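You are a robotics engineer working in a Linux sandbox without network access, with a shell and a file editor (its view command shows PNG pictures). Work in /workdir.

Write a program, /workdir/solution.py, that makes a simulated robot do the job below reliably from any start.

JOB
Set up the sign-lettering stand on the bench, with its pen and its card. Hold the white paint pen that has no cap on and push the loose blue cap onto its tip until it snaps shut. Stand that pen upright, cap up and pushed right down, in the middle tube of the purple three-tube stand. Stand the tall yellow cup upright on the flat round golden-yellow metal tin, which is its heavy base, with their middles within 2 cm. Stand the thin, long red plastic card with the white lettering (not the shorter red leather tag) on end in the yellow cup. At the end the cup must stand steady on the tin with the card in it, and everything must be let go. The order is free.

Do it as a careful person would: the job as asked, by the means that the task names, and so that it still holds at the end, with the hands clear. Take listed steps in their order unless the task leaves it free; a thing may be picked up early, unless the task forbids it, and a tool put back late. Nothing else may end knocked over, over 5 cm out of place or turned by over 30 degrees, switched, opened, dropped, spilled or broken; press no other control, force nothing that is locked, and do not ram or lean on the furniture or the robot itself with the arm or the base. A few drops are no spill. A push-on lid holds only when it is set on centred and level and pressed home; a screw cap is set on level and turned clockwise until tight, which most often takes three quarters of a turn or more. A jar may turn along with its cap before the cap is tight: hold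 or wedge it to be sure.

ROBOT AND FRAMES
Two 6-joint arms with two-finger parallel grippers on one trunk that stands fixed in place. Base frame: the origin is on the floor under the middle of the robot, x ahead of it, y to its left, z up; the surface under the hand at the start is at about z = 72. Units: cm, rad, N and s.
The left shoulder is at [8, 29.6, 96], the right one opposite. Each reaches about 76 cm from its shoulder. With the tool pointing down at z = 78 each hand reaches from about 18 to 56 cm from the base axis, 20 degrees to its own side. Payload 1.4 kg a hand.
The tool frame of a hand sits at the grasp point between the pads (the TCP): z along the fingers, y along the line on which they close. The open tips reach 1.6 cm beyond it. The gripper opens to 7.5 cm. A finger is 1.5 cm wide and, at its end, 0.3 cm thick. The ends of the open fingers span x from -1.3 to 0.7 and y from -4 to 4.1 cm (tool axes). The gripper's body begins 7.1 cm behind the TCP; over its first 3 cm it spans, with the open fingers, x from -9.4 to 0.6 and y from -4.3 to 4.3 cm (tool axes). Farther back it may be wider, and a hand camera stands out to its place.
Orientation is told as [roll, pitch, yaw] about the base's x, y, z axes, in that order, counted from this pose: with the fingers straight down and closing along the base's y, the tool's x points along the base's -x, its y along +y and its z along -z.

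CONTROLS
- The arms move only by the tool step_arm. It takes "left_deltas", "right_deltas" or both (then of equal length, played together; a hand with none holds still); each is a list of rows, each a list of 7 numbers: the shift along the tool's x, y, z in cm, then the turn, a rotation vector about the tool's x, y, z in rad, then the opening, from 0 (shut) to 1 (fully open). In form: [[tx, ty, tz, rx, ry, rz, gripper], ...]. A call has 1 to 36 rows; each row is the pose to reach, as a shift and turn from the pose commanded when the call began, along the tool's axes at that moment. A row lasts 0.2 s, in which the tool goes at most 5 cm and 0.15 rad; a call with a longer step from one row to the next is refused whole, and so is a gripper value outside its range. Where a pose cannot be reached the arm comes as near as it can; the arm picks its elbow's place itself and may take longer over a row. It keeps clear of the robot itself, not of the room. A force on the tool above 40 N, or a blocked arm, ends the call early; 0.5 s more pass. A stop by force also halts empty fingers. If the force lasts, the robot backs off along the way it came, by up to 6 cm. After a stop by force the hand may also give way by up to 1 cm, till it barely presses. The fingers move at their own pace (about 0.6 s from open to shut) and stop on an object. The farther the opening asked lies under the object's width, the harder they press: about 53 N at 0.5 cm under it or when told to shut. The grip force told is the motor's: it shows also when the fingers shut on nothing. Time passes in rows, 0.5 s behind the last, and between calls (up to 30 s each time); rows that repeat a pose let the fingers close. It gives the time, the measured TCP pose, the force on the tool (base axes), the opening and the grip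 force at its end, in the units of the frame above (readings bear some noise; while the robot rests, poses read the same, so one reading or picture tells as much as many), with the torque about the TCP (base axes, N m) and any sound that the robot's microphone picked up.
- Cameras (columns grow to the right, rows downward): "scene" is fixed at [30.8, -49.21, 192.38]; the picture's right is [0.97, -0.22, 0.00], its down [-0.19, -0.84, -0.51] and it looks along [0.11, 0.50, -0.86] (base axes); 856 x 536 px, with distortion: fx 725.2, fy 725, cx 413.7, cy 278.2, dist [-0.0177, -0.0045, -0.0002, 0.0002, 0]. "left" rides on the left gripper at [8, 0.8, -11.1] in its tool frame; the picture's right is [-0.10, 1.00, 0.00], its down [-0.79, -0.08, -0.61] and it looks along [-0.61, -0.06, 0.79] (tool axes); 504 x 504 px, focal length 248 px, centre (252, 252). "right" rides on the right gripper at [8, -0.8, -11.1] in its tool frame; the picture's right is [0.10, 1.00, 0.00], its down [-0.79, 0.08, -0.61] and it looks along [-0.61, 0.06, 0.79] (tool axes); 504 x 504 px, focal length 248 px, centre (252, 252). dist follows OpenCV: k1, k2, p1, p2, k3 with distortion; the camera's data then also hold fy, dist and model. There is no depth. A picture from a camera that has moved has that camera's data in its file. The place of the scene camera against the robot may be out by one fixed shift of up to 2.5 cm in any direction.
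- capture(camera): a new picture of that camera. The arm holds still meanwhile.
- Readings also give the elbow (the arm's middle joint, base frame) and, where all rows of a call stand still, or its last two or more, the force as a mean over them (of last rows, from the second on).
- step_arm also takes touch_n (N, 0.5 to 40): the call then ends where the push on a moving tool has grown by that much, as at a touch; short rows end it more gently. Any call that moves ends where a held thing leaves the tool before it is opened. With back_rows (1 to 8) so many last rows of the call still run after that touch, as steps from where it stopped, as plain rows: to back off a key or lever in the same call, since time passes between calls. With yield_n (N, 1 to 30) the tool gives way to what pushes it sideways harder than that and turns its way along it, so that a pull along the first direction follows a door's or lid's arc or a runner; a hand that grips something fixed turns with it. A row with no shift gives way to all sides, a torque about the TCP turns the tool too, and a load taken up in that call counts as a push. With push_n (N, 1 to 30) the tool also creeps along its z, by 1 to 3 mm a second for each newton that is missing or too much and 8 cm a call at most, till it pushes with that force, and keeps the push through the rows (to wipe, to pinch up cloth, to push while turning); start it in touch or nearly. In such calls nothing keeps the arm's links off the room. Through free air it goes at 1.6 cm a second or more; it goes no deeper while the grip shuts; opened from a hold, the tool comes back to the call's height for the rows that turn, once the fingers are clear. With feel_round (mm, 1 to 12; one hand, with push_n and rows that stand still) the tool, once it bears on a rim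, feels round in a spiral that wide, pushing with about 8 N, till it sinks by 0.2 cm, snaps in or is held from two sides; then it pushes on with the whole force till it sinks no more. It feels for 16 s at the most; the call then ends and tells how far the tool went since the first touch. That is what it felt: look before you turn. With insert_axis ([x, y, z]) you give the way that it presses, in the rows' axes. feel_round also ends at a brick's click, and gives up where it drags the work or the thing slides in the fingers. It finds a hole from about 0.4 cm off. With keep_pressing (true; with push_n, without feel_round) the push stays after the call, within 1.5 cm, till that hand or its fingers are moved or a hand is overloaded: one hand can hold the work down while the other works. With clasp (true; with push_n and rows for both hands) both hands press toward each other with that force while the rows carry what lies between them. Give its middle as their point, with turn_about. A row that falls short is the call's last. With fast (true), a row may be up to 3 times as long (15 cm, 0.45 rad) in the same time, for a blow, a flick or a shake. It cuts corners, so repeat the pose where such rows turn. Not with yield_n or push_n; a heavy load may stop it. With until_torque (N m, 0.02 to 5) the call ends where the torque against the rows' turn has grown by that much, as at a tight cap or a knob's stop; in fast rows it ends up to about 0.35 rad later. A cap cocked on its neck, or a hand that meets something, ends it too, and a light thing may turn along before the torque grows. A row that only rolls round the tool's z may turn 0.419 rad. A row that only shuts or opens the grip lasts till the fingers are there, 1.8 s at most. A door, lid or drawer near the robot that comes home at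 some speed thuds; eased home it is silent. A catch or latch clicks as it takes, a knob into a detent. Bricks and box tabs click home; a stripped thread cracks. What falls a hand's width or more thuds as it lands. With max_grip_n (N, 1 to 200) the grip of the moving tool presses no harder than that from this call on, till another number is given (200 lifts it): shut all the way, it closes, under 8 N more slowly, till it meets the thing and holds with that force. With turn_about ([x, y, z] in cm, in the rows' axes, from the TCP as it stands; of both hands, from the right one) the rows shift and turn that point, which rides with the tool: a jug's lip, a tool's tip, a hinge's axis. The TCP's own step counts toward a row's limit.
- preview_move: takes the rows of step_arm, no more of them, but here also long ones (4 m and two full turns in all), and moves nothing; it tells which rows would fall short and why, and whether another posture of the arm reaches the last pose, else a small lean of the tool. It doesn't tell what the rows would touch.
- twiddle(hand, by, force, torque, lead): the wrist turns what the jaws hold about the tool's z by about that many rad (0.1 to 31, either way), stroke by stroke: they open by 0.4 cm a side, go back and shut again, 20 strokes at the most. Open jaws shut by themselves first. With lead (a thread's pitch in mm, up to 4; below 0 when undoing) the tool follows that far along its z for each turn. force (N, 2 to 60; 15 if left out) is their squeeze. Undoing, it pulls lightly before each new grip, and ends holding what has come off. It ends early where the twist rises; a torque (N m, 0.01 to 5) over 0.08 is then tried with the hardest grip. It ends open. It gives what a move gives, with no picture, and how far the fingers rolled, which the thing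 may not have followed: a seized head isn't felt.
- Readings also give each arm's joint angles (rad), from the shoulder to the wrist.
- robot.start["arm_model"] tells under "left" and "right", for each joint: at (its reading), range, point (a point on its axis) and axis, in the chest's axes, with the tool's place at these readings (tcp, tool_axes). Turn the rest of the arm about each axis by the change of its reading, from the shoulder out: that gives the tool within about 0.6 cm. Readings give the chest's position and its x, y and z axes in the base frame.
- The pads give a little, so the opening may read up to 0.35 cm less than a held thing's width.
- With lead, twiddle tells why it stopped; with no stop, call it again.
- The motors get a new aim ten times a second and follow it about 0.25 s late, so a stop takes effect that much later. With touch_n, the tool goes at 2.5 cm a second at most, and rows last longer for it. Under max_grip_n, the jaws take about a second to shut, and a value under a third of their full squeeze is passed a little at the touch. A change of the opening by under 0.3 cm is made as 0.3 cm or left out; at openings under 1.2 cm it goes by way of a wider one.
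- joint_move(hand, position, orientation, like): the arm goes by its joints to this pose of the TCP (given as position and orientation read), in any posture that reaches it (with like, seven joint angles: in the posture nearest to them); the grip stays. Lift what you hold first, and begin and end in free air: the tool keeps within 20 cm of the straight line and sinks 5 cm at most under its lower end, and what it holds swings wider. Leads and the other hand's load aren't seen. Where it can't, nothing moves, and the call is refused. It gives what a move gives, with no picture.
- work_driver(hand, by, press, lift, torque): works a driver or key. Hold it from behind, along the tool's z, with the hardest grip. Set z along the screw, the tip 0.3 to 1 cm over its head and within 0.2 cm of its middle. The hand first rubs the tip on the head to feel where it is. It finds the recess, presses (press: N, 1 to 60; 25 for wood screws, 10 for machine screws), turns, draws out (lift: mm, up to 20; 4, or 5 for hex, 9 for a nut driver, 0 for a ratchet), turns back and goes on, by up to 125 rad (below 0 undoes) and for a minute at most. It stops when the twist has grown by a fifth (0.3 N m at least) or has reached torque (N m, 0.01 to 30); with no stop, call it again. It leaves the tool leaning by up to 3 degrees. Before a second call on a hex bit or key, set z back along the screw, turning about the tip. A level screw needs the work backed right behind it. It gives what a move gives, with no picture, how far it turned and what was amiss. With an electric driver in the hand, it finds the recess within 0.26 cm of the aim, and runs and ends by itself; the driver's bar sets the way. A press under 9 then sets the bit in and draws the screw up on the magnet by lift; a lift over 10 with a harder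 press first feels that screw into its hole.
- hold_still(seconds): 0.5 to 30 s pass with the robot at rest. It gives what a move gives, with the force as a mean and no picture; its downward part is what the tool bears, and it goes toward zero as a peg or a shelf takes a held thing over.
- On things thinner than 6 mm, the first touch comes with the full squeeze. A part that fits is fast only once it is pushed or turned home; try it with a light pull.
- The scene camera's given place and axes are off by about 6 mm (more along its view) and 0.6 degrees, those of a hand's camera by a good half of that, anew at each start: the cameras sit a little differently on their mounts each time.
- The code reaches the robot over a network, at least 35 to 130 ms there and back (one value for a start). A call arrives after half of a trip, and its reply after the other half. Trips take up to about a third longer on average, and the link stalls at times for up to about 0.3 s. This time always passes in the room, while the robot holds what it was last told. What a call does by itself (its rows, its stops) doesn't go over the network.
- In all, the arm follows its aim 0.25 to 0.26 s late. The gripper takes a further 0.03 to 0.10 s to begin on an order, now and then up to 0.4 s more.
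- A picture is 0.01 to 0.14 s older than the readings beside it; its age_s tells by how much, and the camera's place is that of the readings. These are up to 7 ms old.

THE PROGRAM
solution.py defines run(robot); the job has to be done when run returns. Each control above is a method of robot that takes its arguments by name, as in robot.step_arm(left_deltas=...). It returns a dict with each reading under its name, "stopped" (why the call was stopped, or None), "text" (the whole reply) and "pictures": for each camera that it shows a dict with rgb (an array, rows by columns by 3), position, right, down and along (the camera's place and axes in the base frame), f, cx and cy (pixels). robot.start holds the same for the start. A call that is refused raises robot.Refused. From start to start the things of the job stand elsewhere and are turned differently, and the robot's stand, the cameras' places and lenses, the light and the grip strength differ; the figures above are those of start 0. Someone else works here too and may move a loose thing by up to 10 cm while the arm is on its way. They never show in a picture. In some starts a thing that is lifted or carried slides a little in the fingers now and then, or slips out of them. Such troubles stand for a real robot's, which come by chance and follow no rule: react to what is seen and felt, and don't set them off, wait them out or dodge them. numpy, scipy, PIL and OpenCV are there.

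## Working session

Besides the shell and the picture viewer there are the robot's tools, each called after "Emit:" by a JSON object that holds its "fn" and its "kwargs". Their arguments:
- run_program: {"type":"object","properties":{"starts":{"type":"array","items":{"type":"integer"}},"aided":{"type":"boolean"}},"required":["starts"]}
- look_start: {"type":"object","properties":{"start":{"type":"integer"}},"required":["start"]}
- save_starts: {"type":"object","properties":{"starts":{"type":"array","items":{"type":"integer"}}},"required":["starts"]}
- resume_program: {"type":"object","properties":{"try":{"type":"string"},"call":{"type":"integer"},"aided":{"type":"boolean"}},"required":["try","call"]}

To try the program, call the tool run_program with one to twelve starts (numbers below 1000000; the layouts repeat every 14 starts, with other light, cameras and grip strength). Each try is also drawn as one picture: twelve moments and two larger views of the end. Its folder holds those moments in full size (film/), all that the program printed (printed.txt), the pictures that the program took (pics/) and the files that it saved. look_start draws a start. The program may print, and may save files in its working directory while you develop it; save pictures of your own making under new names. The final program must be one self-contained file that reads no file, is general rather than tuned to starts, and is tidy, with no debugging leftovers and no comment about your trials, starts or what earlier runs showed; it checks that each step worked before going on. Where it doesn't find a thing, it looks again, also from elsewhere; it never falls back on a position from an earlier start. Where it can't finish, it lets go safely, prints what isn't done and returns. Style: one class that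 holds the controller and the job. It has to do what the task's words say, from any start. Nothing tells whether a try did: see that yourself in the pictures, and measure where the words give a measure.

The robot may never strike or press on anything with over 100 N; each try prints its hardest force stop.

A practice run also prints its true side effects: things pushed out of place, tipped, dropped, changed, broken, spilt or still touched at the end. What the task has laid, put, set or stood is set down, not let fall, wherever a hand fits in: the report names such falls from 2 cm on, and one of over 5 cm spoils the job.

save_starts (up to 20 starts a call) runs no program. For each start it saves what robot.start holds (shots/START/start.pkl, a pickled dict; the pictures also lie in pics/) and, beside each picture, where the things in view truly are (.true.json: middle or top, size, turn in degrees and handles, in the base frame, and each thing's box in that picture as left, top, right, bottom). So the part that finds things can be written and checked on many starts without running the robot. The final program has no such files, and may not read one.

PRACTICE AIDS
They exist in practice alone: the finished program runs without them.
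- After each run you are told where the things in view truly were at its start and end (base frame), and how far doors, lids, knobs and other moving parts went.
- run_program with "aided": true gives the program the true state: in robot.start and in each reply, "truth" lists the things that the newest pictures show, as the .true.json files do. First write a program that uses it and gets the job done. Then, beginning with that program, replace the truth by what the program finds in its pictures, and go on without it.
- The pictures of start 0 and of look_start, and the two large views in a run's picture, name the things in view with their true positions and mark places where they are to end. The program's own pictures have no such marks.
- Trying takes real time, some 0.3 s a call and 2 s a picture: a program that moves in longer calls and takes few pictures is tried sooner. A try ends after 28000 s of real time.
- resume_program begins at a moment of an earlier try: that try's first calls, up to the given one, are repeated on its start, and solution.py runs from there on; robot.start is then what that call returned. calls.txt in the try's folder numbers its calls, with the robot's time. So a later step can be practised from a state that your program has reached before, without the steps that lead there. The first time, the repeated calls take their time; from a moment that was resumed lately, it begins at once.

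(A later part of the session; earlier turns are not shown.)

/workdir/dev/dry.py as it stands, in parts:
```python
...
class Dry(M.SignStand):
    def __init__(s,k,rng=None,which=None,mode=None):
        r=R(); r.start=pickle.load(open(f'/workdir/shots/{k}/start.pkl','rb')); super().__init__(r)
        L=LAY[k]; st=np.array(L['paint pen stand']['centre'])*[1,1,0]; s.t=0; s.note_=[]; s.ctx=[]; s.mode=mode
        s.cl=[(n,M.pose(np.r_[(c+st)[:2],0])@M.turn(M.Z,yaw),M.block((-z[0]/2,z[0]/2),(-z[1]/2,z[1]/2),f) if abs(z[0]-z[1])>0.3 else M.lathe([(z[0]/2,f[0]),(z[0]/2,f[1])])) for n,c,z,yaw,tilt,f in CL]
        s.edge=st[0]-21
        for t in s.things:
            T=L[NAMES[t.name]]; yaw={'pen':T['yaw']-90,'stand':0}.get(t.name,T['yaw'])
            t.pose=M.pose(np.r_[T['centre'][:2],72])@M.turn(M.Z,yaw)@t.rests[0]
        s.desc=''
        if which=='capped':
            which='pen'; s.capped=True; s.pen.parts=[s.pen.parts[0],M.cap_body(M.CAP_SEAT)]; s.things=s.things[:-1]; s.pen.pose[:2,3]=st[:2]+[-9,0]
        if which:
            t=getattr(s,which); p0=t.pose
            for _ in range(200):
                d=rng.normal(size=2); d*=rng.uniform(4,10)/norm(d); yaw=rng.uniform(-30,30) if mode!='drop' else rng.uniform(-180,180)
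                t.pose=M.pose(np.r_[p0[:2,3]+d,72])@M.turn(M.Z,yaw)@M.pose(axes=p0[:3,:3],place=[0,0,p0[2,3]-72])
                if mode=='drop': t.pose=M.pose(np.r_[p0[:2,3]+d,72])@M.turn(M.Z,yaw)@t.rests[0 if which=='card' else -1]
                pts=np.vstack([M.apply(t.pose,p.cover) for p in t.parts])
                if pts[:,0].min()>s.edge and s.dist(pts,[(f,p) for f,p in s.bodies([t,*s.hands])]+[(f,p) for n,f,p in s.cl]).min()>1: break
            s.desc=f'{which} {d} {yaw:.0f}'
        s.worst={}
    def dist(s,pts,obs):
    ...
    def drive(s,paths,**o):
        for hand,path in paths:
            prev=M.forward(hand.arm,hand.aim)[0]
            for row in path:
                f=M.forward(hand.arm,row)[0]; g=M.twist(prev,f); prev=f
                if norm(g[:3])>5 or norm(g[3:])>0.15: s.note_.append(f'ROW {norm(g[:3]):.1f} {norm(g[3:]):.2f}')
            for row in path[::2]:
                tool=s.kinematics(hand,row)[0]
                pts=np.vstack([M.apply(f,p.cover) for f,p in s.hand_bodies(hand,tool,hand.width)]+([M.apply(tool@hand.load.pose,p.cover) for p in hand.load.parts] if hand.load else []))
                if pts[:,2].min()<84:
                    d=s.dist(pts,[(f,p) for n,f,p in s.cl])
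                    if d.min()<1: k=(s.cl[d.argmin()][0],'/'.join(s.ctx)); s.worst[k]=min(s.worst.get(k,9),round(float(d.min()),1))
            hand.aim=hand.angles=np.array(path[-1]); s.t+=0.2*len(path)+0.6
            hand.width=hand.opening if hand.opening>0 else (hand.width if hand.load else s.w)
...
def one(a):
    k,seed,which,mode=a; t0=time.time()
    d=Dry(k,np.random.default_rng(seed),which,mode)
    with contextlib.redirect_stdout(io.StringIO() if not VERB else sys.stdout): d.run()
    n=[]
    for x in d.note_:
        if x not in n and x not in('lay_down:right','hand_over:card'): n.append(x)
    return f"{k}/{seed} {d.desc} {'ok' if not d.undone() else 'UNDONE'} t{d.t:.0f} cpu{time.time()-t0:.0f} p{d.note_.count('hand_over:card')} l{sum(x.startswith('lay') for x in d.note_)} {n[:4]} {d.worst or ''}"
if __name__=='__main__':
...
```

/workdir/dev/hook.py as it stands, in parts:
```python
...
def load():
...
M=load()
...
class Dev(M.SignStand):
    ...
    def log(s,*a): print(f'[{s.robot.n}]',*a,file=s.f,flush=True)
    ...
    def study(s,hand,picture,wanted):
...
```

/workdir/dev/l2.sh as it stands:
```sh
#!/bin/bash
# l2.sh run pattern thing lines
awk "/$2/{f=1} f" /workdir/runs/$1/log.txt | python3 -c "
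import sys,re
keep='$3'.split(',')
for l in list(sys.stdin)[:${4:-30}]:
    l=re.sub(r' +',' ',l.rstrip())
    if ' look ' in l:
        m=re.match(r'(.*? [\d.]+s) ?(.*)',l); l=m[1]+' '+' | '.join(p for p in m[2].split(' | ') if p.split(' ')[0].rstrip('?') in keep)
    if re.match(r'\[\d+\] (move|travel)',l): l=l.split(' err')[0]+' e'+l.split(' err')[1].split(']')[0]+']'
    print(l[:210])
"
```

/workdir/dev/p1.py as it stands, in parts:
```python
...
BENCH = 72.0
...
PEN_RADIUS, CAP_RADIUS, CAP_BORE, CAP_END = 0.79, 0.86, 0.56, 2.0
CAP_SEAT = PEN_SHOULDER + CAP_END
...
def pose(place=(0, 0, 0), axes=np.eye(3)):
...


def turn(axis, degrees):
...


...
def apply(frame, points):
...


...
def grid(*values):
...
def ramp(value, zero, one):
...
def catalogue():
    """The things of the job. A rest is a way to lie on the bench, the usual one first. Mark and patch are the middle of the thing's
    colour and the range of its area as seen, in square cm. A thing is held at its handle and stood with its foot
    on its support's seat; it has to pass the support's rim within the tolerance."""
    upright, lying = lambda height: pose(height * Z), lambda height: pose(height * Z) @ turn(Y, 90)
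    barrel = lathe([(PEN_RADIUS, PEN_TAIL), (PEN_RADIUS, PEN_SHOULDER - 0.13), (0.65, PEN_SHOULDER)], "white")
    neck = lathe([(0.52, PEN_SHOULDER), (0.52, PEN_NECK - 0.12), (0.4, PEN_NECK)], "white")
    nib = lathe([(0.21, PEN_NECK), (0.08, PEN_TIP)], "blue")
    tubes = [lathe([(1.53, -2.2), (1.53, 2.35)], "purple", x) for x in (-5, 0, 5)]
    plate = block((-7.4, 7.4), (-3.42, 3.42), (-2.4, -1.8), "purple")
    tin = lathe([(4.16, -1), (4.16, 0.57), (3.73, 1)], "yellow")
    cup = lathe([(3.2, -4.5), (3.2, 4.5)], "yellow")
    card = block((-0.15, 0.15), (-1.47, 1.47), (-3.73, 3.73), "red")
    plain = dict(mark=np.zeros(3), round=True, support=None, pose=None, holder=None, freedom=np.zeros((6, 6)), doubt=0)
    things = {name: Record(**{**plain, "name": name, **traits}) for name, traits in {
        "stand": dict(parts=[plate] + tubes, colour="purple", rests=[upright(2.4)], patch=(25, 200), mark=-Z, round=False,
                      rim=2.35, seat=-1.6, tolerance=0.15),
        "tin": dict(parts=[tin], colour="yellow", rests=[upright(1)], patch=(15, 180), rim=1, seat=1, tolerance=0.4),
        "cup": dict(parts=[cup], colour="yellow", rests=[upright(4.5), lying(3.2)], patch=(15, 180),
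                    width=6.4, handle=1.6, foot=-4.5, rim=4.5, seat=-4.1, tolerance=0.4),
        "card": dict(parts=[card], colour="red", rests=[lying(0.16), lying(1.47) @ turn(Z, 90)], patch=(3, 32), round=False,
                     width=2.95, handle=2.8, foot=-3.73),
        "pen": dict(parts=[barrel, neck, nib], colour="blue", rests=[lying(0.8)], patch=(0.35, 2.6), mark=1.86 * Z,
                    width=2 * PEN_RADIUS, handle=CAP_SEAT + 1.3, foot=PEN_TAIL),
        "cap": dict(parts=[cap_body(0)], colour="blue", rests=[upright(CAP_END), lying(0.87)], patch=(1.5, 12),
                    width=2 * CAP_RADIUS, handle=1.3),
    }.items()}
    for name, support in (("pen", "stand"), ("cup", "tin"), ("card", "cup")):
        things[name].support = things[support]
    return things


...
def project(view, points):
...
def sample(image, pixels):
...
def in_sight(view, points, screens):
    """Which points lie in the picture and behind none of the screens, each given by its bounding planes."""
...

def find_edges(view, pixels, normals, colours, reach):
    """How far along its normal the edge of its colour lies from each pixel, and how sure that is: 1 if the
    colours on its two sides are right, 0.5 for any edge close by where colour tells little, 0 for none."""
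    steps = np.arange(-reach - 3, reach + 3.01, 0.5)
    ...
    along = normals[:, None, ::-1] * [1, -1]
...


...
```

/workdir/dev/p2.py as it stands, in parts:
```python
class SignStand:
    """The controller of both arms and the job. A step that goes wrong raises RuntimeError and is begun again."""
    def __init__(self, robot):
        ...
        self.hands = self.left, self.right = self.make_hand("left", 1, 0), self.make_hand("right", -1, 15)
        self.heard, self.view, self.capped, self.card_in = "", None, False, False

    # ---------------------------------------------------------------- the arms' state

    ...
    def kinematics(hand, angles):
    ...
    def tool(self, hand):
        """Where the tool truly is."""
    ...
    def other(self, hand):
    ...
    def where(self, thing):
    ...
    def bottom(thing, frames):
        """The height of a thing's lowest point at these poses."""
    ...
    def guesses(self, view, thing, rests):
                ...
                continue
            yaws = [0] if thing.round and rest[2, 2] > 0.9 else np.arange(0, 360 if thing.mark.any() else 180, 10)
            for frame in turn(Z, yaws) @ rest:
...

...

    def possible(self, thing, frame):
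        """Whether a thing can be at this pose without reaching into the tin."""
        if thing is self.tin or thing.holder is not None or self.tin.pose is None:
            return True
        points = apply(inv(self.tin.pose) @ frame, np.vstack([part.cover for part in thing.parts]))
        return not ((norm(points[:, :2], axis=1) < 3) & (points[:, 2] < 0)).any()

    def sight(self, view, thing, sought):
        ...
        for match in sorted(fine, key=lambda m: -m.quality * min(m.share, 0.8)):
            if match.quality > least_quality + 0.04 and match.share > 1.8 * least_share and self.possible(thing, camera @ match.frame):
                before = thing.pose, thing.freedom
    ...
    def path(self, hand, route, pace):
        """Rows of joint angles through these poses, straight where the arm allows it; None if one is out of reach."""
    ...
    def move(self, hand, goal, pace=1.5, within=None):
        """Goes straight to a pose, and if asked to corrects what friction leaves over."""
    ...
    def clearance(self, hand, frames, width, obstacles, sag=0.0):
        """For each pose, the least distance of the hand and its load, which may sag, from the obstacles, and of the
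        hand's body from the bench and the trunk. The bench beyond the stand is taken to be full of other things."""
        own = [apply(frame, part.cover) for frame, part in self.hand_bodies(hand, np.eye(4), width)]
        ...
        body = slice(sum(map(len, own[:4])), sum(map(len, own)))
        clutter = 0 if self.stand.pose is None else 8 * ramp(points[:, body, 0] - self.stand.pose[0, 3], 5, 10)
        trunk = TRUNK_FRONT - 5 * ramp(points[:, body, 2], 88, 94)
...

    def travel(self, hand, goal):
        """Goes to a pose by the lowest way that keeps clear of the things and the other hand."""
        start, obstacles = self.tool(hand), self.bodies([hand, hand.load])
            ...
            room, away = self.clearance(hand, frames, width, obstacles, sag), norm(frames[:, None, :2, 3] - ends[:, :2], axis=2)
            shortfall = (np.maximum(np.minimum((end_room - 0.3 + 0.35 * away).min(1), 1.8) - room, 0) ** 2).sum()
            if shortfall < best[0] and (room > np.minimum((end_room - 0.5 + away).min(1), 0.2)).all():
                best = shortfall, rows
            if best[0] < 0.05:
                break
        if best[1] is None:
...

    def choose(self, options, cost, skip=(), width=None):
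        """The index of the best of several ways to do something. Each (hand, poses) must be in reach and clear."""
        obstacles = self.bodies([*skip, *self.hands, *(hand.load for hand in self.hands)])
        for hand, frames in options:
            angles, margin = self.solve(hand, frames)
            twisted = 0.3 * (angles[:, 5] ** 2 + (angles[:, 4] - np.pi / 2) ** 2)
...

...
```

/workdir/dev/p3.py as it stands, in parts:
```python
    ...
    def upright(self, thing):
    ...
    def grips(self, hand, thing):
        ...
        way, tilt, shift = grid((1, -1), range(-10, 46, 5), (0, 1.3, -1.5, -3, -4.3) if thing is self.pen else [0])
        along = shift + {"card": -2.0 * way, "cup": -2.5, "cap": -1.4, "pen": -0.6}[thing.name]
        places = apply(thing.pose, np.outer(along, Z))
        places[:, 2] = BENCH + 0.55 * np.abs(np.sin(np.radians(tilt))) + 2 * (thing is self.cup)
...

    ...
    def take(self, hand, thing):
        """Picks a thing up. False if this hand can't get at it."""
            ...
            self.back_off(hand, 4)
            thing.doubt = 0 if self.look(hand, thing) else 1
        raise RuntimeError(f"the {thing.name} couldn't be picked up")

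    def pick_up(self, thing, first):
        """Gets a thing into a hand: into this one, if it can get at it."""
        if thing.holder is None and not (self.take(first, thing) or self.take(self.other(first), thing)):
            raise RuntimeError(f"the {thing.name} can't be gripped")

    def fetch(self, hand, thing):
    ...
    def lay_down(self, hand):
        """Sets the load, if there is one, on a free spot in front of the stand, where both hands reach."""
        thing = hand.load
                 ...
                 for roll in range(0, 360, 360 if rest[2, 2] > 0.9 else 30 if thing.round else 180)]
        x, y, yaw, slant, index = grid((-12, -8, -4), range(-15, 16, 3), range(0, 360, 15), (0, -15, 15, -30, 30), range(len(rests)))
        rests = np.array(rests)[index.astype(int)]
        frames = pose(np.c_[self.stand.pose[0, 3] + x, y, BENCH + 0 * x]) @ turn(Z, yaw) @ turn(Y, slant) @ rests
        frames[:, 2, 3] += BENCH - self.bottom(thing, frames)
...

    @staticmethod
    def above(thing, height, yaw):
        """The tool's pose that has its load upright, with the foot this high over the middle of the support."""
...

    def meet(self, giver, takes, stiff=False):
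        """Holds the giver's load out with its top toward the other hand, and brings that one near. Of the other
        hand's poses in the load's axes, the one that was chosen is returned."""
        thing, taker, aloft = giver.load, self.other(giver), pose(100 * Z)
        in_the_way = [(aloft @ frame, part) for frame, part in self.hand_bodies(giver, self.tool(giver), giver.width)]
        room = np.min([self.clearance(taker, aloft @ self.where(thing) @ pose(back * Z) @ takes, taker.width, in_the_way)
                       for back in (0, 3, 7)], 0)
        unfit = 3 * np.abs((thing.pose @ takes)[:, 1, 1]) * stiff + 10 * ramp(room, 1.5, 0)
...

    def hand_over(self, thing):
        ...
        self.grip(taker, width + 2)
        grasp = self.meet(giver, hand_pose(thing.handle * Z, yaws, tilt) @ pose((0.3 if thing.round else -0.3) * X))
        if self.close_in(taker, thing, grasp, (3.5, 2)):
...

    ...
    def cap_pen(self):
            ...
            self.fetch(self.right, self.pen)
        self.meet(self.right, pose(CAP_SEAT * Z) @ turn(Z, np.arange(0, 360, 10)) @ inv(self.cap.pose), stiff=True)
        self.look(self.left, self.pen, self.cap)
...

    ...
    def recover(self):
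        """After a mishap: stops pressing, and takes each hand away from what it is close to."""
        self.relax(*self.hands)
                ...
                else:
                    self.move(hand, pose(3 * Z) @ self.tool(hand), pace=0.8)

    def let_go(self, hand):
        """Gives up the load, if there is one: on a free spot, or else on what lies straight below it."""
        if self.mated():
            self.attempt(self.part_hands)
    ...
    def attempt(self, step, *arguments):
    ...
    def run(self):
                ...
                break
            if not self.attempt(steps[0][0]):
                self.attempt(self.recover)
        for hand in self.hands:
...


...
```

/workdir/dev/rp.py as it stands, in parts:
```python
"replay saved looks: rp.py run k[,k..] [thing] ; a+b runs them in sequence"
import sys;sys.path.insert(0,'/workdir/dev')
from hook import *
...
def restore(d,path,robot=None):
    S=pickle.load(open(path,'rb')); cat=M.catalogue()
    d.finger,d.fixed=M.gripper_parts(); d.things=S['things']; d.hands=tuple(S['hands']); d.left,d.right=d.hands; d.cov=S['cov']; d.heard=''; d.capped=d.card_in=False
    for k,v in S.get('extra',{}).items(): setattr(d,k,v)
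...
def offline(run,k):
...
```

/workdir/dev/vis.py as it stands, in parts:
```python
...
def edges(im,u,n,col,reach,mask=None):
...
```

```bash
cd /workdir; export OMP_NUM_THREADS=1 OPENBLAS_NUM_THREADS=1; cat dev/crop.py; cat > dev/ends.py <<'E'
import sys,glob;sys.path.insert(0,'/workdir/dev')
from rp import *
import io
ims=[]
name=sys.argv[2]
for run in sys.argv[1].split(','):
    for k in sorted(int(os.path.basename(f)[:-4]) for f in glob.glob(f'/workdir/runs/{run}/st/*.pkl')):
        if k<0: continue
        d,S=offline(run,k); d.f=io.StringIO()
        th=getattr(d,name)
        if th not in d.things if 0 else not any(t is th for t in d.things): continue
        d.study(getattr(d,S['hand']),S['picture'],[getattr(d,n) for n in S['wanted']])
        if name not in d.fused or not d.fused[name][1] or d.upright(th) and len(sys.argv)<4: continue
        fr=d.fused[name][0].frame; L,R={'cap':(2,.86),'cup':(4.5,3.2)}[name]
        for end in(-1,1):
            c=M.apply(fr,end*L*M.Z); cs=-(end*fr[:3,2])@c/M.norm(c)
            if cs>0.25 and M.norm(c)<35:
                px=M.project(d.view,c[None])[0]; r=int(1.5*R*d.view.focal/c[2])
                if not(r<px[0]<504-r and r<px[1]<330-r): continue
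                o=cv2.resize(S['picture']['rgb'][int(px[1])-r:int(px[1])+r,int(px[0])-r:int(px[0])+r,::-1],(150,150),interpolation=cv2.INTER_CUBIC)
                cv2.putText(o,f'{k} e{end} {cs:.2f}',(2,12),0,0.45,(255,0,255),1); ims.append(o)
ims=ims[:48]
while len(ims)%8: ims.append(0*ims[0])
cv2.imwrite('/workdir/view/a.png',np.vstack([np.hstack(ims[i:i+8]) for i in range(0,len(ims),8)]))
E
python3 dev/ends.py 017_start33 cup; cp view/a.png view/b.png; python3 dev/ends.py 017_start37,017_start29 cap; python3 -c "
import cv2,numpy as np
cv2.imwrite('view/a.png',np.vstack([cv2.imread('view/b.png'),cv2.imread('view/a.png')]))"
```

```text
import sys;sys.path.insert(0,'dev')
from hook import *
os.makedirs('/tmp/o',exist_ok=True)
def zoom(rgb,m,z=4,size=110,pic=None):
    V=M.Record(focal=248.1,centre=np.array([252,252.])); u=M.project(V,m.points); c=(u.min(0)+u.max(0))/2
    half=max(size/2,np.ptp(u,axis=0).max()/2+8); z=220/half
    A=np.array([[z,0,220-z*c[0]],[0,z,220-z*c[1]]])
    o=cv2.warpAffine(np.ascontiguousarray(rgb[...,::-1]),A,(440,440),flags=cv2.INTER_CUBIC)
    for a,g in zip(u,m.good): cv2.circle(o,tuple(np.round(A@np.r_[a,1]).astype(int)),1,(0,200,0) if g else (0,0,255),-1)
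    return o
def sheet(ims,cols,out='view/a.png'):
    ims=list(ims)
    while len(ims)%cols: ims.append(ims[0]*0)
    cv2.imwrite(out,np.vstack([np.hstack(ims[i:i+cols]) for i in range(0,len(ims),cols)]))
if __name__=='__main__':
  ims=[]
  for s,ks in((9,(4,6,8,10,14,26,30,49)),):
    L=pickle.load(open(f'runs/003_start{s}/log.pkl','rb'))
    d=Dev(M.Record(start=L[0]))
    for h in d.hands: d.study(h,L[0]['pictures'][h.name],())
    for k,r in enumerate(L[1:]):
        d.robot.n=k+1
        if r['tag']=='move': d.note(r)
        elif r['tag']=='cap':
            h=d.left if r['cam']=='left' else d.right
            d.study(h,r['pictures'][h.name],[])
            if k+1 in ks: ims.append(zoom(r['pictures'][h.name]['rgb'],d.best['pen'][0]))
  sheet(ims,4)
```

View /workdir/view/a.png

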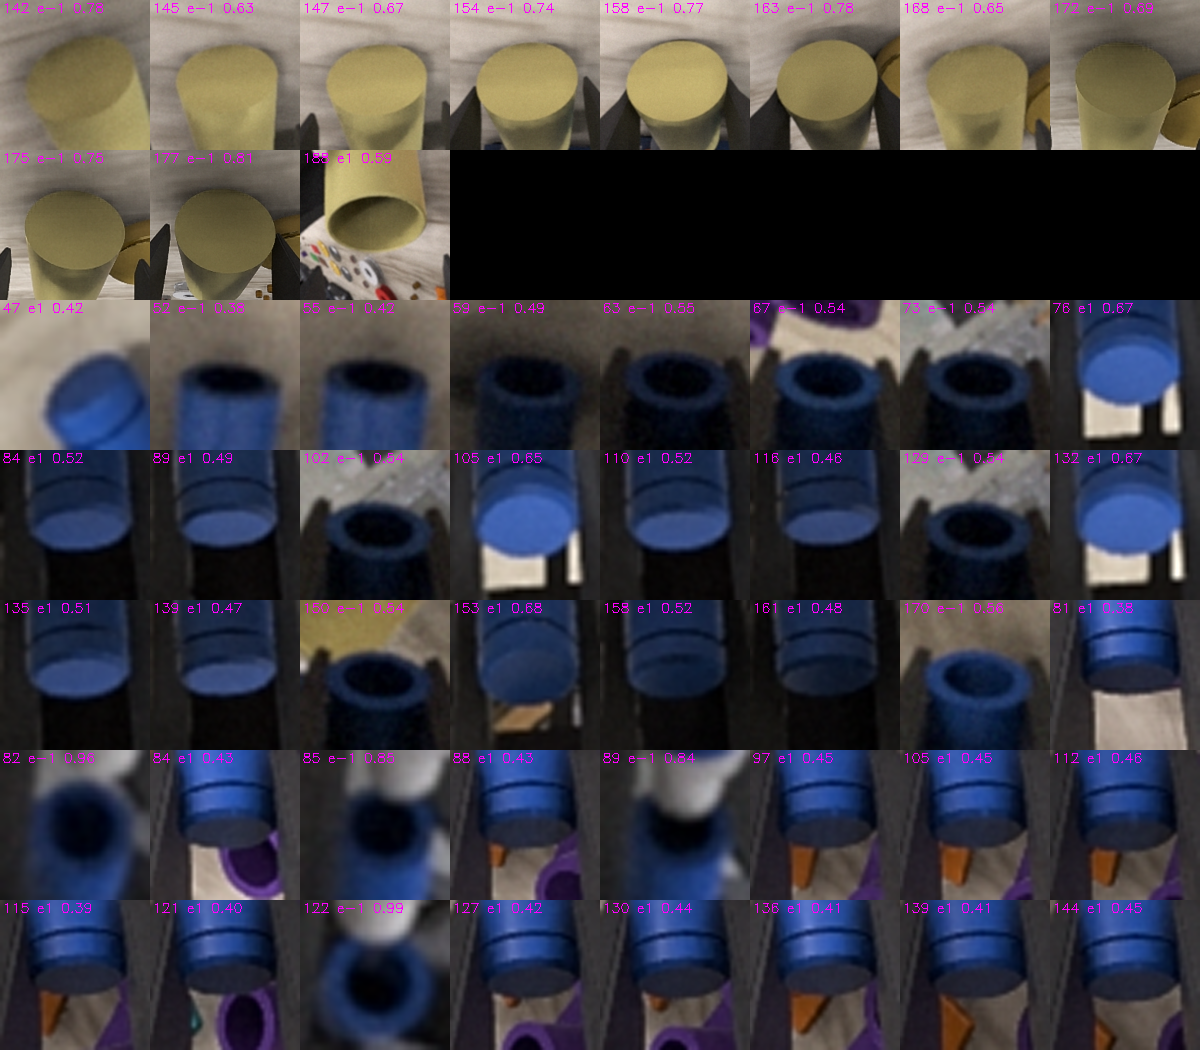

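```bash
cd /workdir; export OMP_NUM_THREADS=1 OPENBLAS_NUM_THREADS=1; cat > dev/ends2.py <<'E'
import sys,glob;sys.path.insert(0,'/workdir/dev')
from rp import *
import io
from multiprocessing import Pool
def one(run):
    out=[]
    for k in sorted(int(os.path.basename(f)[:-4]) for f in glob.glob(f'{run}/st/*.pkl')):
        if k<0: continue
        d,S=offline(os.path.basename(run),k); d.f=io.StringIO()
        try: M.SignStand.study(d,getattr(d,S['hand']),S['picture'],[]) if 0 else d.study(getattr(d,S['hand']),S['picture'],[getattr(d,n) for n in S['wanted']])
        except Exception as e: continue
        for name in('cap','cup'):
            if name not in d.fused or not d.fused[name][1]: continue
            fr=d.fused[name][0].frame; L,ro,ri={'cap':(2,.68,.3),'cup':(4.5,3.03,2.4)}[name]
            end=-np.sign(fr[:3,2]@fr[:3,3]); c=M.apply(fr,end*L*M.Z); cs=-(end*fr[:3,2])@c/M.norm(c)
            a=np.arange(24)*np.pi/12; P=[M.apply(fr,np.c_[r*np.cos(a),r*np.sin(a),np.full(24,end*L)]) for r in(ro,ri)]
            if cs<0.2 or not all(M.in_sight(d.view,p,[]).all() for p in P): continue
            v=[M.sample(d.view.opponent[...,0].copy(),M.project(d.view,p)[None])[0] for p in P]
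            out.append((name,(end>0)==(name=='cup'),cs,M.norm(c),np.median(np.log((v[0]+3)/(v[1]+3))),np.median(np.abs(np.log((v[0]+3)/(v[1]+3)))),os.path.basename(run),k,d.fused[name][0].share))
    return out
if __name__=='__main__':
    runs=sorted(glob.glob('/workdir/runs/017*')+glob.glob('/workdir/runs/015*'))
    with Pool(2) as P: R=sum(P.map(one,runs),[])
    pickle.dump(R,open('/tmp/ends.pkl','wb'))
E
time python3 dev/ends2.py; python3 - <<'E'
import pickle,numpy as np
np.set_printoptions(precision=2,suppress=True)
R=pickle.load(open('/tmp/ends.pkl','rb'))
for n in('cap','cup'):
  for o in(True,False):
    for lo,hi in((0,16),(16,24),(24,50)):
      A=np.array([r[4:6] for r in R if r[0]==n and r[1]==o and r[2]>0.33 and lo<r[3]<hi and r[8]>0.6])
      if len(A): print(n,'open' if o else 'shut',lo,hi,len(A),np.percentile(A[:,0],[0,5,50,95,100]),np.percentile(A[:,1],[0,5,50,95,100]))
E
```

```text
cap open 0 16 1 [1.27 1.27 1.27 1.27 1.27] [1.27 1.27 1.27 1.27 1.27]
cap open 16 24 9 [1.47 1.47 1.64 1.74 1.75] [1.47 1.47 1.64 1.74 1.75]
cap open 24 50 4 [1.48 1.5  1.63 1.65 1.65] [1.48 1.5  1.63 1.65 1.65]
cap shut 0 16 45 [-0.51 -0.45  0.09  0.25  0.47] [0.05 0.06 0.14 0.46 0.51]
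cap shut 16 24 95 [-0.05 -0.02  0.04  0.16  0.19] [0.01 0.02 0.06 0.16 0.2 ]
cap shut 24 50 21 [-0.03 -0.02  0.01  0.2   0.27] [0.02 0.02 0.04 0.2  0.27]
cup open 0 16 10 [0.33 0.4  0.54 0.6  0.62] [0.33 0.4  0.54 0.6  0.62]
cup open 16 24 54 [0.31 0.34 0.49 0.61 0.8 ] [0.31 0.34 0.49 0.63 0.8 ]
cup open 24 50 27 [0.28 0.31 0.43 0.52 0.58] [0.28 0.31 0.43 0.52 0.62]
cup shut 0 16 7 [-0.04 -0.03 -0.02  0.01  0.01] [0.01 0.01 0.02 0.03 0.04]
cup shut 16 24 4 [-0.01 -0.01 -0.01  0.    0.  ] [0.02 0.02 0.02 0.02 0.02]
cup shut 24 50 1 [0.02 0.02 0.02 0.02 0.02] [0.03 0.03 0.03 0.03 0.03]
real	1m13.796s
user	2m22.124s
sys	0m1.487s
```

```bash
cd /workdir; export OMP_NUM_THREADS=1 OPENBLAS_NUM_THREADS=1; dev/l2.sh 017_start36 "DROPPED" card 60 | grep -v "travel\|move" | cut -c1-150 | head -40; python3 - <<'E'
import pickle
CL,LAY=pickle.load(open('/workdir/dev/clutter.pkl','rb'))
for c in CL:
    if c[1][0]<17 and abs(c[1][1])<80: print(c[0],c[1].round(1),c[2])
E
```

```text
[171] DROPPED card
[172] FAIL put card the card has slipped out of the right hand
[172] FAIL stand_card the card has slipped out of the right hand
[175] look r ['cup'] True 0.1s 
[178] look l ['cup'] True 0.1s 
[178] red_in_cup False
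[181] look r ['card'] False 0.1s 
[184] look l ['card'] False 0.2s card? q0.32 s0.8 m-1
[186] look l ['card'] False 0.2s card? q0.47 s0.4 m-1
[188] look l ['card'] False 0.1s 
[191] look r ['card'] False 0.2s card? q0.45 s1.0 m-1
[193] look r ['card'] False 0.3s card? q0.42 s0.8 m-1
[195] look l ['card'] False 0.1s 
[197] look l ['card'] False 0.1s 
[199] look r ['card'] False 0.0s 
[201] look l ['card'] False 0.1s 
[203] look r ['card'] False 0.2s card? q0.65 s1.0 m-1
[205] look r ['card'] True 0.3s card q0.84 s0.8 m8[ 50.73 -56.86 62.16]
[205] find card
[205] lay_down left
[205] take left card False
[205] lay_down right
[205] take right card False
[205] FAIL fetch left card the card can't be gripped
[205] FAIL stand_card the card can't be gripped
[206] lay_down left
[206] take left card False
[206] lay_down right
[206] take right card False
[206] FAIL fetch left card the card can't be gripped
[206] FAIL stand_card the card can't be gripped
[207] lay_down left
[207] take left card False
[207] lay_down right
[207] take right card False
[207] FAIL fetch left card the card can't be gripped
[207] FAIL stand_card the card can't be gripped
[208] lay_down left
[208] take left card False
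[208] lay_down right
idler wheel [ 14.  -28.   72.9] [5.6, 5.6, 1.8]
brass insert [ 13.5 -16.   72.6] [1.2, 1.2, 1.2]
ball bearing [  6.5 -38.5  72.3] [2.2, 2.2, 0.7]
printed mount [ 7.  -8.5 72.9] [5.0, 3.6, 1.8]
idler wheel [  7.2 -30.   72.9] [5.6, 5.6, 1.8]
paint pot cap [13.5  2.5 77.2] [2.6, 2.6, 1.3]
paint pot [13.5  2.5 74.7] [3.0, 3.0, 5.5]
brass insert [  6.5 -15.5  72.6] [1.2, 1.2, 1.2]
printed vase [11.1 17.1 76.5] [6.1, 6.2, 9.0]
brass insert [ 10.  -17.5  72.6] [1.2, 1.2, 1.2]
ball bearing [ 10.5 -40.   72.3] [2.2, 2.2, 0.7]
printed mount [13.  -8.  72.9] [5.0, 3.6, 1.8]
printed vase [11.2 28.  76.5] [6.1, 6.2, 9.0]
game turret [ 0.  40.  74.8] [3.8, 3.6, 5.6]
badge front [  7.2 -58.5  72.3] [5.8, 5.8, 0.6]
ball bearing [ 14.  -38.   72.3] [2.2, 2.2, 0.7]
badge back [ 14.  -49.   72.3] [5.4, 5.4, 0.7]
game turret [-6.  46.  74.8] [3.8, 3.6, 5.6]
badge back [  7.2 -50.   72.3] [5.4, 5.4, 0.7]
badge front [ 14.  -57.   72.3] [5.8, 5.8, 0.6]
leather key tag [  9.  -68.   72.2] [6.0, 3.4, 0.5]
toy rocket [ 9.  42.  75.7] [4.2, 4.2, 7.5]
leather key tag [ 14.  -67.5  72.2] [6.0, 3.4, 0.5]
```

```bash
cd /workdir; export OMP_NUM_THREADS=1 OPENBLAS_NUM_THREADS=1; python3 dev/rp.py 017_start36 205,203,4,163 card | cut -c1-200
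```

```text
[205] look r ['card'] True 0.3s card q0.84 s0.8 m8[ 50.73 -56.86 62.16]
[203] look r ['card'] False 0.3s tin q0.95 s0.4 m1[0.08 0.34 0.03] | cup? q1.00 s0.2 m-1 | card? q0.65 s1.0 m-1
[4] look r [] True 0.3s stand q1.00 s0.8 m1[0.21 0.41 0.01] | tin q0.97 s1.0 m2[ 0.2  0.3 -0.01] | pen q0.87 s1.0 m1[ 0.22 0.19 -0. ] | cap q1.00 s1.0 m1[ 0.22 0.1 -0. ]
[163] look r ['card'] True 0.1s stand? q1.00 s0.2 m-1 | tin q0.96 s0.6 m1[0.08 0.33 0.03] | cup? q0.90 s0.3 m-1 | card q0.82 s0.9 m4[ 0.03 0.38 -0.01] | pen? q1.00 s0.2 m-1
```

View /workdir/view/a.png

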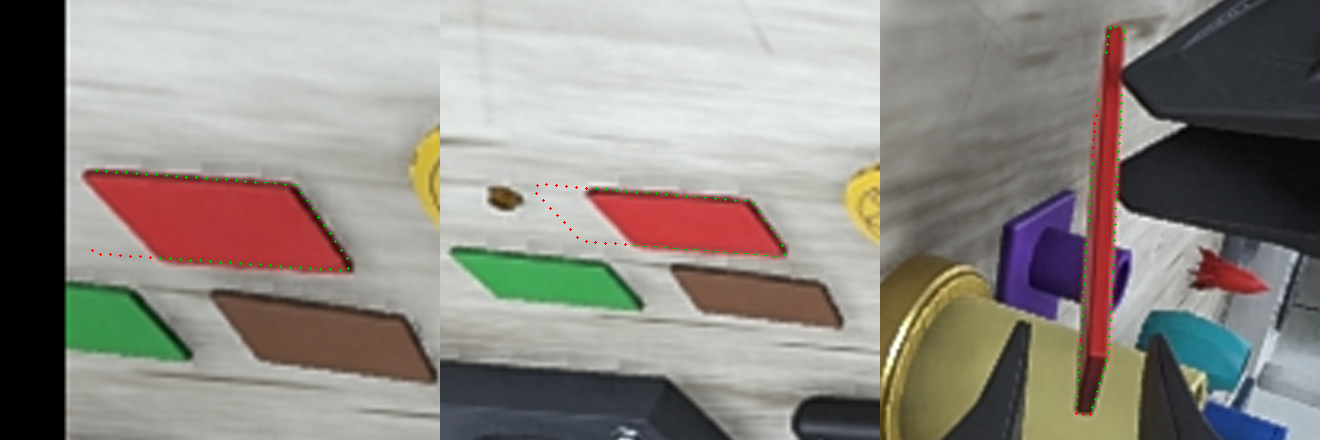

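```bash
cd /workdir; export OMP_NUM_THREADS=1 OPENBLAS_NUM_THREADS=1; python3 - <<'E'
import re
s=open('dev/dry.py').read()
s=s.replace("""                if pts[:,2].min()<84:""","""                if hand.load:
                    fr=tool@hand.load.pose; e=s.edges.setdefault(hand.load.name,[99,0]); e[0]=min(e[0],round(float(fr[0,3]-s.edge))); e[1]=max(e[1],round(float(s.bottom(hand.load,fr)-72)))
                if pts[:,2].min()<84:""").replace("s.worst={}","s.worst={}; s.edges={}").replace("{d.worst or ''}\"","{d.worst or ''} {d.edges if os.environ.get('EDGE') else ''}\"")
open('dev/dry.py','w').write(s)
E
EDGE=1 python3 dev/dry.py 'range(14)' | cut -c1-220; grep -n "DROPPED" -B6 runs/017_start36/log.txt | cut -c1-130
```

```text
0/0  ok t294 cpu4 p1 l1 []  {'cap': [6, 15], 'pen': [7, 23], 'cup': [13, 9], 'card': [5, 22]}
1/0  ok t274 cpu3 p1 l1 []  {'cap': [6, 14], 'pen': [7, 18], 'cup': [13, 9], 'card': [1, 22]}
2/0  ok t278 cpu3 p1 l1 []  {'cap': [6, 14], 'pen': [7, 18], 'cup': [12, 9], 'card': [6, 22]}
3/0  ok t284 cpu3 p1 l1 []  {'cap': [6, 14], 'pen': [7, 18], 'cup': [14, 9], 'card': [4, 22]}
4/0  ok t279 cpu3 p1 l1 []  {'cap': [8, 14], 'pen': [12, 18], 'cup': [11, 9], 'card': [11, 17]}
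5/0  ok t276 cpu3 p1 l1 []  {'cap': [6, 14], 'pen': [7, 18], 'cup': [13, 9], 'card': [5, 22]}
6/0  ok t280 cpu3 p1 l1 []  {'cap': [5, 15], 'pen': [1, 18], 'cup': [12, 9], 'card': [1, 21]}
7/0  ok t277 cpu3 p1 l1 []  {'cap': [2, 15], 'pen': [2, 18], 'cup': [9, 9], 'card': [-3, 22]}
8/0  ok t276 cpu3 p1 l1 []  {'cap': [6, 14], 'pen': [7, 18], 'cup': [14, 9], 'card': [7, 22]}
9/0  ok t281 cpu3 p1 l1 []  {'cap': [6, 14], 'pen': [7, 18], 'cup': [13, 9], 'card': [7, 22]}
10/0  ok t276 cpu3 p1 l1 []  {'cap': [6, 14], 'pen': [7, 18], 'cup': [11, 9], 'card': [7, 22]}
11/0  ok t281 cpu3 p1 l1 []  {'cap': [6, 14], 'pen': [12, 18], 'cup': [11, 9], 'card': [6, 22]}
12/0  ok t280 cpu3 p1 l1 []  {'cap': [6, 14], 'pen': [7, 18], 'cup': [12, 9], 'card': [3, 21]}
13/0  ok t287 cpu3 p1 l1 []  {'cap': [6, 14], 'pen': [7, 23], 'cup': [10, 9], 'card': [1, 21]}
161-[166] grip left 4.49 w 4.49 f 0.1
162-[167] move left [35.2  0.  85.3] err [ 0.06 -0.15  0.01] [-0.  -0.2  0. ] F[1.8, -3.2, -3.0]
163-[167] release left 
164-[168] look r ['card'] True 0.1s stand? q1.00 s0.2 m-1 | tin q1.00 s0.7 m1[0.08 0.33 0.03] | cup? q1.00 s0.2 m-1 | card q1.00 s
165-[168] hand_over card 
166-[169] travel left [33. 26. 96.] err [-0.07 -0.05 -0.17] [0.1 0.3 0.1] F[-4.1, 1.0, -1.9]
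167:[171] DROPPED card
```

```bash
cd /workdir; export OMP_NUM_THREADS=1 OPENBLAS_NUM_THREADS=1; python3 - <<'E'
def sub(f,a,b):
    s=open(f).read(); assert s.count(a)==1,(f,a,s.count(a)); open(f,'w').write(s.replace(a,b))
p1,p2,p3='dev/p1.py','dev/p2.py','dev/p3.py'
# catalogue
sub(p1,'''    """The things of the job. A rest is a way to lie on the bench, the usual one first. Mark and patch are the middle of the thing's
    colour and the range of its area as seen, in square cm. A thing is held at its handle and stood with its foot
    on its support's seat; it has to pass the support's rim within the tolerance."""''','''    """The things of the job. A rest is a way to lie on the bench, the usual one first. Mark and patch are the
    middle of the thing's colour and the range of its area as seen, in square cm. A thing is held at its handle and
    stood with its foot on its support's seat; it has to pass the support's rim within the tolerance. A mouth is
    given by its height, a radius on its rim and one inside, and how many times brighter the rim is at the least."""''')
sub(p1,'''round=True, support=None, pose=None, holder=None, freedom=np.zeros((6, 6)), doubt=0)''','''round=True, mouth=None, support=None, pose=None, holder=None,
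                 freedom=np.zeros((6, 6)), doubt=0)''')
sub(p1,'''lying(3.2)], patch=(15, 180),
''','''lying(3.2)], patch=(15, 180), mouth=(4.5, 3.03, 2.4, 1.17),
''')
sub(p1,'''width=2 * CAP_RADIUS, handle=1.3),''','''mouth=(-CAP_END, 0.68, 0.3, 1.8), width=2 * CAP_RADIUS, handle=1.3),''')
sub(p1,'''def find_edges(''','''def back_to_front(view, thing, frame):
    """Whether the end of a hollow thing that faces the camera is open where this pose has it shut, or the reverse."""
    height, rim, inner, contrast = thing.mouth
    end, angle = -np.sign(frame[:3, 2] @ frame[:3, 3]) * abs(height), np.arange(24) * np.pi / 12
    rings = [apply(frame, np.c_[radius * np.cos(angle), radius * np.sin(angle), np.full(24, end)]) for radius in (rim, inner)]
    middle = rings[0].mean(0)
    if -np.sign(end) * frame[:3, 2] @ middle < 0.33 * norm(middle) or not in_sight(view, rings[0], view.screens).all():
        return False
    on_rim, inside = (sample(view.opponent, project(view, ring)[None])[0, :, 0] + 3 for ring in rings)
    return (np.median(on_rim / inside) > contrast) != (end == height)


def find_edges(''')
# state
sub(p2,'''        self.heard, self.view, self.capped, self.card_in = "", None, False, False
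''','''        self.heard, self.view, self.capped, self.card_in = "", None, False, False
        self.first_seen, self.failures, self.chance = {}, 0, np.random.default_rng(0)
''')
sub(p2,'''    @staticmethod
    def bottom(''','''    def strip(self):
        """How far ahead the things of the job stood. There the bench is free; nearer it ends, and beyond it is full."""
        return np.median(list(self.first_seen.values()) or [np.inf])

    @staticmethod
    def bottom(''')
sub(p2,'''        hand's body from the bench and the trunk. The bench beyond the stand is taken to be full of other things."""''','''        hand's body from the bench, the trunk and what stands beyond the free strip."""''')
sub(p2,'''clutter = 0 if self.stand.pose is None else 8 * ramp(points[:, body, 0] - self.stand.pose[0, 3], 5, 10)''','''clutter = 8 * ramp(points[:, body, 0] - self.strip(), 10, 15)''')
sub(p2,'''360 if thing.mark.any() else 180, 10)''','''360 if thing.round else 180, 10)''')
sub(p2,'''    def possible(self, thing, frame):
        """Whether a thing can be at this pose without reaching into the tin."""
        if thing is self.tin or thing.holder is not None or self.tin.pose is None:
            return True
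        points = apply(inv(self.tin.pose) @ frame, np.vstack([part.cover for part in thing.parts]))
        return not ((norm(points[:, :2], axis=1) < 3) & (points[:, 2] < 0)).any()
''','''    def credible(self, thing, match, camera):
        """Whether a fit at a new place can be right. Nothing reaches into the tin, and the card has to show both
        ends, since its length tells it from the leather tag."""
        if thing is self.tin or thing.holder is not None:
            return True
        heights = apply(inv(match.frame), match.points[match.good > 0])[:, 2]
        if thing is self.card and min((way * heights > -0.99 * thing.foot).sum() for way in (1, -1)) < 2:
            return False
        if self.tin.pose is None:
            return True
        points = apply(inv(self.tin.pose) @ camera @ match.frame, np.vstack([part.cover for part in thing.parts]))
        return not ((norm(points[:, :2], axis=1) < 3) & (points[:, 2] < 0)).any()
''')
sub(p2,'self.possible(thing, camera @ match.frame)','self.credible(thing, match, camera)')
sub(p2,'''        thing.doubt = 0
        return True
''','''        if thing.mouth and not thing.holder and not self.upright(thing) and back_to_front(view, thing, match.frame):
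            thing.pose = thing.pose @ turn(X, 180)
        self.first_seen.setdefault(thing.name, thing.pose[0, 3])
        thing.doubt = 0
        return True
''')
sub(p2,'''        """The index of the best of several ways to do something. Each (hand, poses) must be in reach and clear."""
''','''        """The index of the best of several ways to do something. Each (hand, poses) must be in reach and clear.
        After failures, chance has a say, so that another way is tried."""
        cost = cost + 2 * min(self.failures, 3) * self.chance.random(len(cost))
''')
sub(p2,'''        """Goes to a pose by the lowest way that keeps clear of the things and the other hand."""''','''        """Goes to a pose by the lowest way that keeps clear of the things and the other hand, and a load over the bench."""''')
sub(p2,'''** 2).sum()
            if shortfall''','''** 2).sum()
            if hand.load is not None:
                ahead = (frames @ hand.load.pose)[:, 0, 3]
                shortfall += 0.01 * (np.maximum(min(ahead[0], ahead[-1], self.strip() - 8) - 2 - ahead, 0) ** 2).sum()
            if shortfall''')
# grips
sub(p3,'''        along = shift + {"card": -2.0 * way, "cup": -2.5, "cap": -1.4, "pen": -0.6}[thing.name]
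''','''        if thing is self.cap:  # the fingers' slanting edges are to cover little of it
            shift = -thing.width * np.tan(np.radians(np.maximum(np.where(way > 0, 41 - tilt, tilt), 0)))
        along = shift + {"card": -2.0 * way, "cup": -2.5, "cap": -1.3, "pen": -0.6}[thing.name]
''')
sub(p3,'''self.take(self.other(first), thing)):
''','''self.take(self.other(first), thing)):
            thing.doubt = 1
''')
sub(p3,'''on a free spot in front of the stand, where both hands reach."""''','''on a free spot that both hands reach."""''')
sub(p3,'''grid((-12, -8, -4), range(-15''','''grid((-7, -3, 1), range(-15''')
sub(p3,'''np.c_[self.stand.pose[0, 3] + x, y, BENCH + 0 * x]''','''np.c_[self.strip() + x, y, BENCH + 0 * x]''')
sub(p3,'''    def meet(self, giver, takes, stiff=False):
        """Holds the giver's load out with its top toward the other hand, and brings that one near. Of the other
        hand's poses in the load's axes, the one that was chosen is returned."""''','''    def meet(self, giver, takes, shut, stiff=False):
        """Holds the giver's load out with its top toward the other hand, which is to shut to this width, and brings
        that one near. Of its poses in the load's axes, the one that was chosen is returned."""''')
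sub(p3,'''@ takes, taker.width, in_the_way)
                       for back in (0, 3, 7)], 0)''','''@ takes, width, in_the_way)
                       for back, width in ((0, shut), (0, taker.width), (3, taker.width), (7, taker.width))], 0)''')
sub(p3,'''else -0.3) * X))''','''else -0.3) * X), width)''')
sub(p3,'''        self.meet(self.right, pose(CAP_SEAT * Z) @ turn(Z, np.arange(0, 360, 10)) @ inv(self.cap.pose), stiff=True)''','''        takes = pose(CAP_SEAT * Z) @ turn(Z, np.arange(0, 360, 10)) @ inv(self.cap.pose)
        self.meet(self.right, takes, self.left.width, stiff=True)''')
sub(p3,'''        """After a mishap: stops pressing, and takes each hand away from what it is close to."""''','''        """After a mishap: stops pressing, and takes each hand away from what it is close to. If mishaps go on, the
        loads are set down, to be gripped anew."""''')
sub(p3,'''                    self.move(hand, pose(3 * Z) @ self.tool(hand), pace=0.8)
''','''                    self.move(hand, pose(3 * Z) @ self.tool(hand), pace=0.8)
        if self.failures % 3 == 0:
            for hand in self.hands:
                self.let_go(hand)
''')
sub(p3,'''            if not self.attempt(steps[0][0]):
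                self.attempt(self.recover)''','''            self.failures = 0 if self.attempt(steps[0][0]) else self.failures + 1
            if self.failures:
                self.attempt(self.recover)''')
sub('dev/dry.py',"        s.desc=''\n","        s.desc=''; s.first_seen={t.name:t.pose[0,3] for t in s.things}\n")
sub('dev/rp.py',"d.capped=d.card_in=False","d.capped=d.card_in=False; d.failures=0; d.chance=np.random.default_rng(0); d.first_seen={t.name:t.pose[0,3] for t in d.things if t.pose is not None and not t.holder}")
E
EDGE=1 python3 dev/dry.py 'range(14)' | cut -c1-220
```

```text
0/0  ok t280 cpu3 p1 l1 []  {'cap': [7, 14], 'pen': [7, 23], 'cup': [13, 9], 'card': [5, 22]}
1/0  ok t276 cpu3 p1 l1 []  {'cap': [7, 14], 'pen': [7, 18], 'cup': [13, 9], 'card': [5, 21]}
2/0  ok t278 cpu3 p1 l1 []  {'cap': [7, 14], 'pen': [7, 18], 'cup': [12, 9], 'card': [6, 22]}
3/0  ok t284 cpu3 p1 l1 []  {'cap': [5, 14], 'pen': [7, 18], 'cup': [14, 9], 'card': [4, 22]}
4/0  ok t280 cpu3 p1 l1 []  {'cap': [8, 14], 'pen': [12, 18], 'cup': [11, 9], 'card': [11, 17]}
5/0  ok t276 cpu3 p1 l1 []  {'cap': [8, 14], 'pen': [7, 18], 'cup': [13, 9], 'card': [5, 22]}
6/0  ok t280 cpu3 p1 l1 []  {'cap': [5, 15], 'pen': [1, 18], 'cup': [12, 9], 'card': [1, 21]}
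7/0  ok t274 cpu3 p1 l1 []  {'cap': [4, 14], 'pen': [2, 18], 'cup': [9, 9], 'card': [1, 21]}
8/0  ok t276 cpu3 p1 l1 []  {'cap': [8, 14], 'pen': [7, 18], 'cup': [14, 9], 'card': [7, 22]}
9/0  ok t281 cpu3 p1 l1 []  {'cap': [8, 14], 'pen': [7, 18], 'cup': [13, 9], 'card': [7, 22]}
10/0  ok t279 cpu3 p1 l1 []  {'cap': [8, 15], 'pen': [7, 18], 'cup': [11, 9], 'card': [7, 22]}
11/0  ok t281 cpu3 p1 l1 []  {'cap': [5, 14], 'pen': [12, 18], 'cup': [11, 9], 'card': [6, 22]}
12/0  ok t280 cpu3 p1 l1 []  {'cap': [6, 14], 'pen': [7, 18], 'cup': [12, 9], 'card': [6, 21]}
13/0  ok t287 cpu3 p1 l1 []  {'cap': [6, 14], 'pen': [7, 23], 'cup': [10, 9], 'card': [1, 21]}
```

```bash
cd /workdir; export OMP_NUM_THREADS=1 OPENBLAS_NUM_THREADS=1; cat > dev/hi.py <<'E'
import sys;sys.path.insert(0,'/workdir/dev')
from dry import *
class H(Dry):
    def play(s,hand,rows):
        if hand.load and len(rows)>8:
            fr=s.kinematics(hand,rows)[0]@hand.load.pose; b=s.bottom(hand.load,fr)-72
            print(s.ctx[-1],hand.name[0],hand.load.name,len(rows),'rows; h %.0f %.0f %.0f'%(b[0],b.max(),b[-1]),'edge %.0f %.0f %.0f'%(fr[0,0,3]-s.edge,fr[:,0,3].min()-s.edge,fr[-1,0,3]-s.edge),'y %.0f %.0f'%(fr[0,1,3],fr[-1,1,3]),'axis',fr[-1,:3,2])
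        super().play(hand,rows)
for k in eval(sys.argv[1]): print(k); H(k).run()
E
python3 dev/hi.py '(6,2)'
```

```text
6
lay_down:right r cap 29 rows; h 3 4 3 edge 15 6 9 y -23 -0 axis [0. 0. 1.]
lay_down:right r cap 9 rows; h 2 2 -0 edge 9 9 9 y 0 -0 axis [0. 0. 1.]
make_way:right l cap 26 rows; h 3 6 3 edge 9 8 8 y -1 19 axis [-0.  0.  1.]
meet:right r pen 24 rows; h 3 9 9 edge 17 2 2 y -5 -3 axis [0.5 0.8 0.3]
meet:right l cap 37 rows; h 4 14 14 edge 8 8 8 y 19 7 axis [0.5 0.8 0.3]
put:pen l pen 33 rows; h 9 18 8 edge 2 1 21 y -3 15 axis [-0.  0.  1.]
put:pen l pen 13 rows; h 6 6 3 edge 21 21 21 y 15 15 axis [-0.  0.  1.]
put:pen l pen 10 rows; h 3 3 -0 edge 21 21 21 y 15 15 axis [-0.  0.  1.]
put:cup l cup 37 rows; h 2 9 6 edge 21 12 15 y 28 5 axis [ 0. -0.  1.]
meet:left l card 32 rows; h 3 7 7 edge 7 1 1 y 21 -8 axis [ 0.7 -0.4  0.6]
put:card r card 33 rows; h 7 21 14 edge 1 1 15 y -9 5 axis [0. 0. 1.]
put:card r card 13 rows; h 12 12 9 edge 15 15 15 y 5 5 axis [0. 0. 1.]
put:card r card 19 rows; h 9 9 3 edge 15 15 15 y 5 5 axis [0. 0. 1.]
The sign-lettering stand is set up.
2
lay_down:right r cap 36 rows; h 3 4 2 edge 15 7 10 y -28 3 axis [0. 0. 1.]
lay_down:right r cap 9 rows; h 2 2 -0 edge 9 9 10 y 3 3 axis [0. 0. 1.]
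make_way:right l cap 14 rows; h 3 3 3 edge 10 8 8 y 3 14 axis [-0.  0.  1.]
meet:right r pen 24 rows; h 3 9 9 edge 17 7 7 y -9 -3 axis [0.5 0.8 0.3]
meet:right l cap 24 rows; h 3 14 14 edge 8 8 13 y 20 7 axis [0.5 0.8 0.3]
put:pen l pen 32 rows; h 9 18 8 edge 7 7 21 y -3 10 axis [ 0. -0.  1.]
put:pen l pen 10 rows; h 3 3 -0 edge 21 21 21 y 10 10 axis [ 0. -0.  1.]
put:cup l cup 41 rows; h 2 9 6 edge 17 12 16 y 28 -1 axis [ 0. -0.  1.]
meet:left l card 36 rows; h 3 8 8 edge 6 6 7 y 28 -8 axis [ 0.5 -0.5  0.6]
put:card r card 33 rows; h 7 21 14 edge 7 7 16 y -8 -1 axis [-0. -0.  1.]
put:card r card 19 rows; h 9 9 3 edge 16 16 16 y -2 -1 axis [-0. -0.  1.]
The sign-lettering stand is set up.
```

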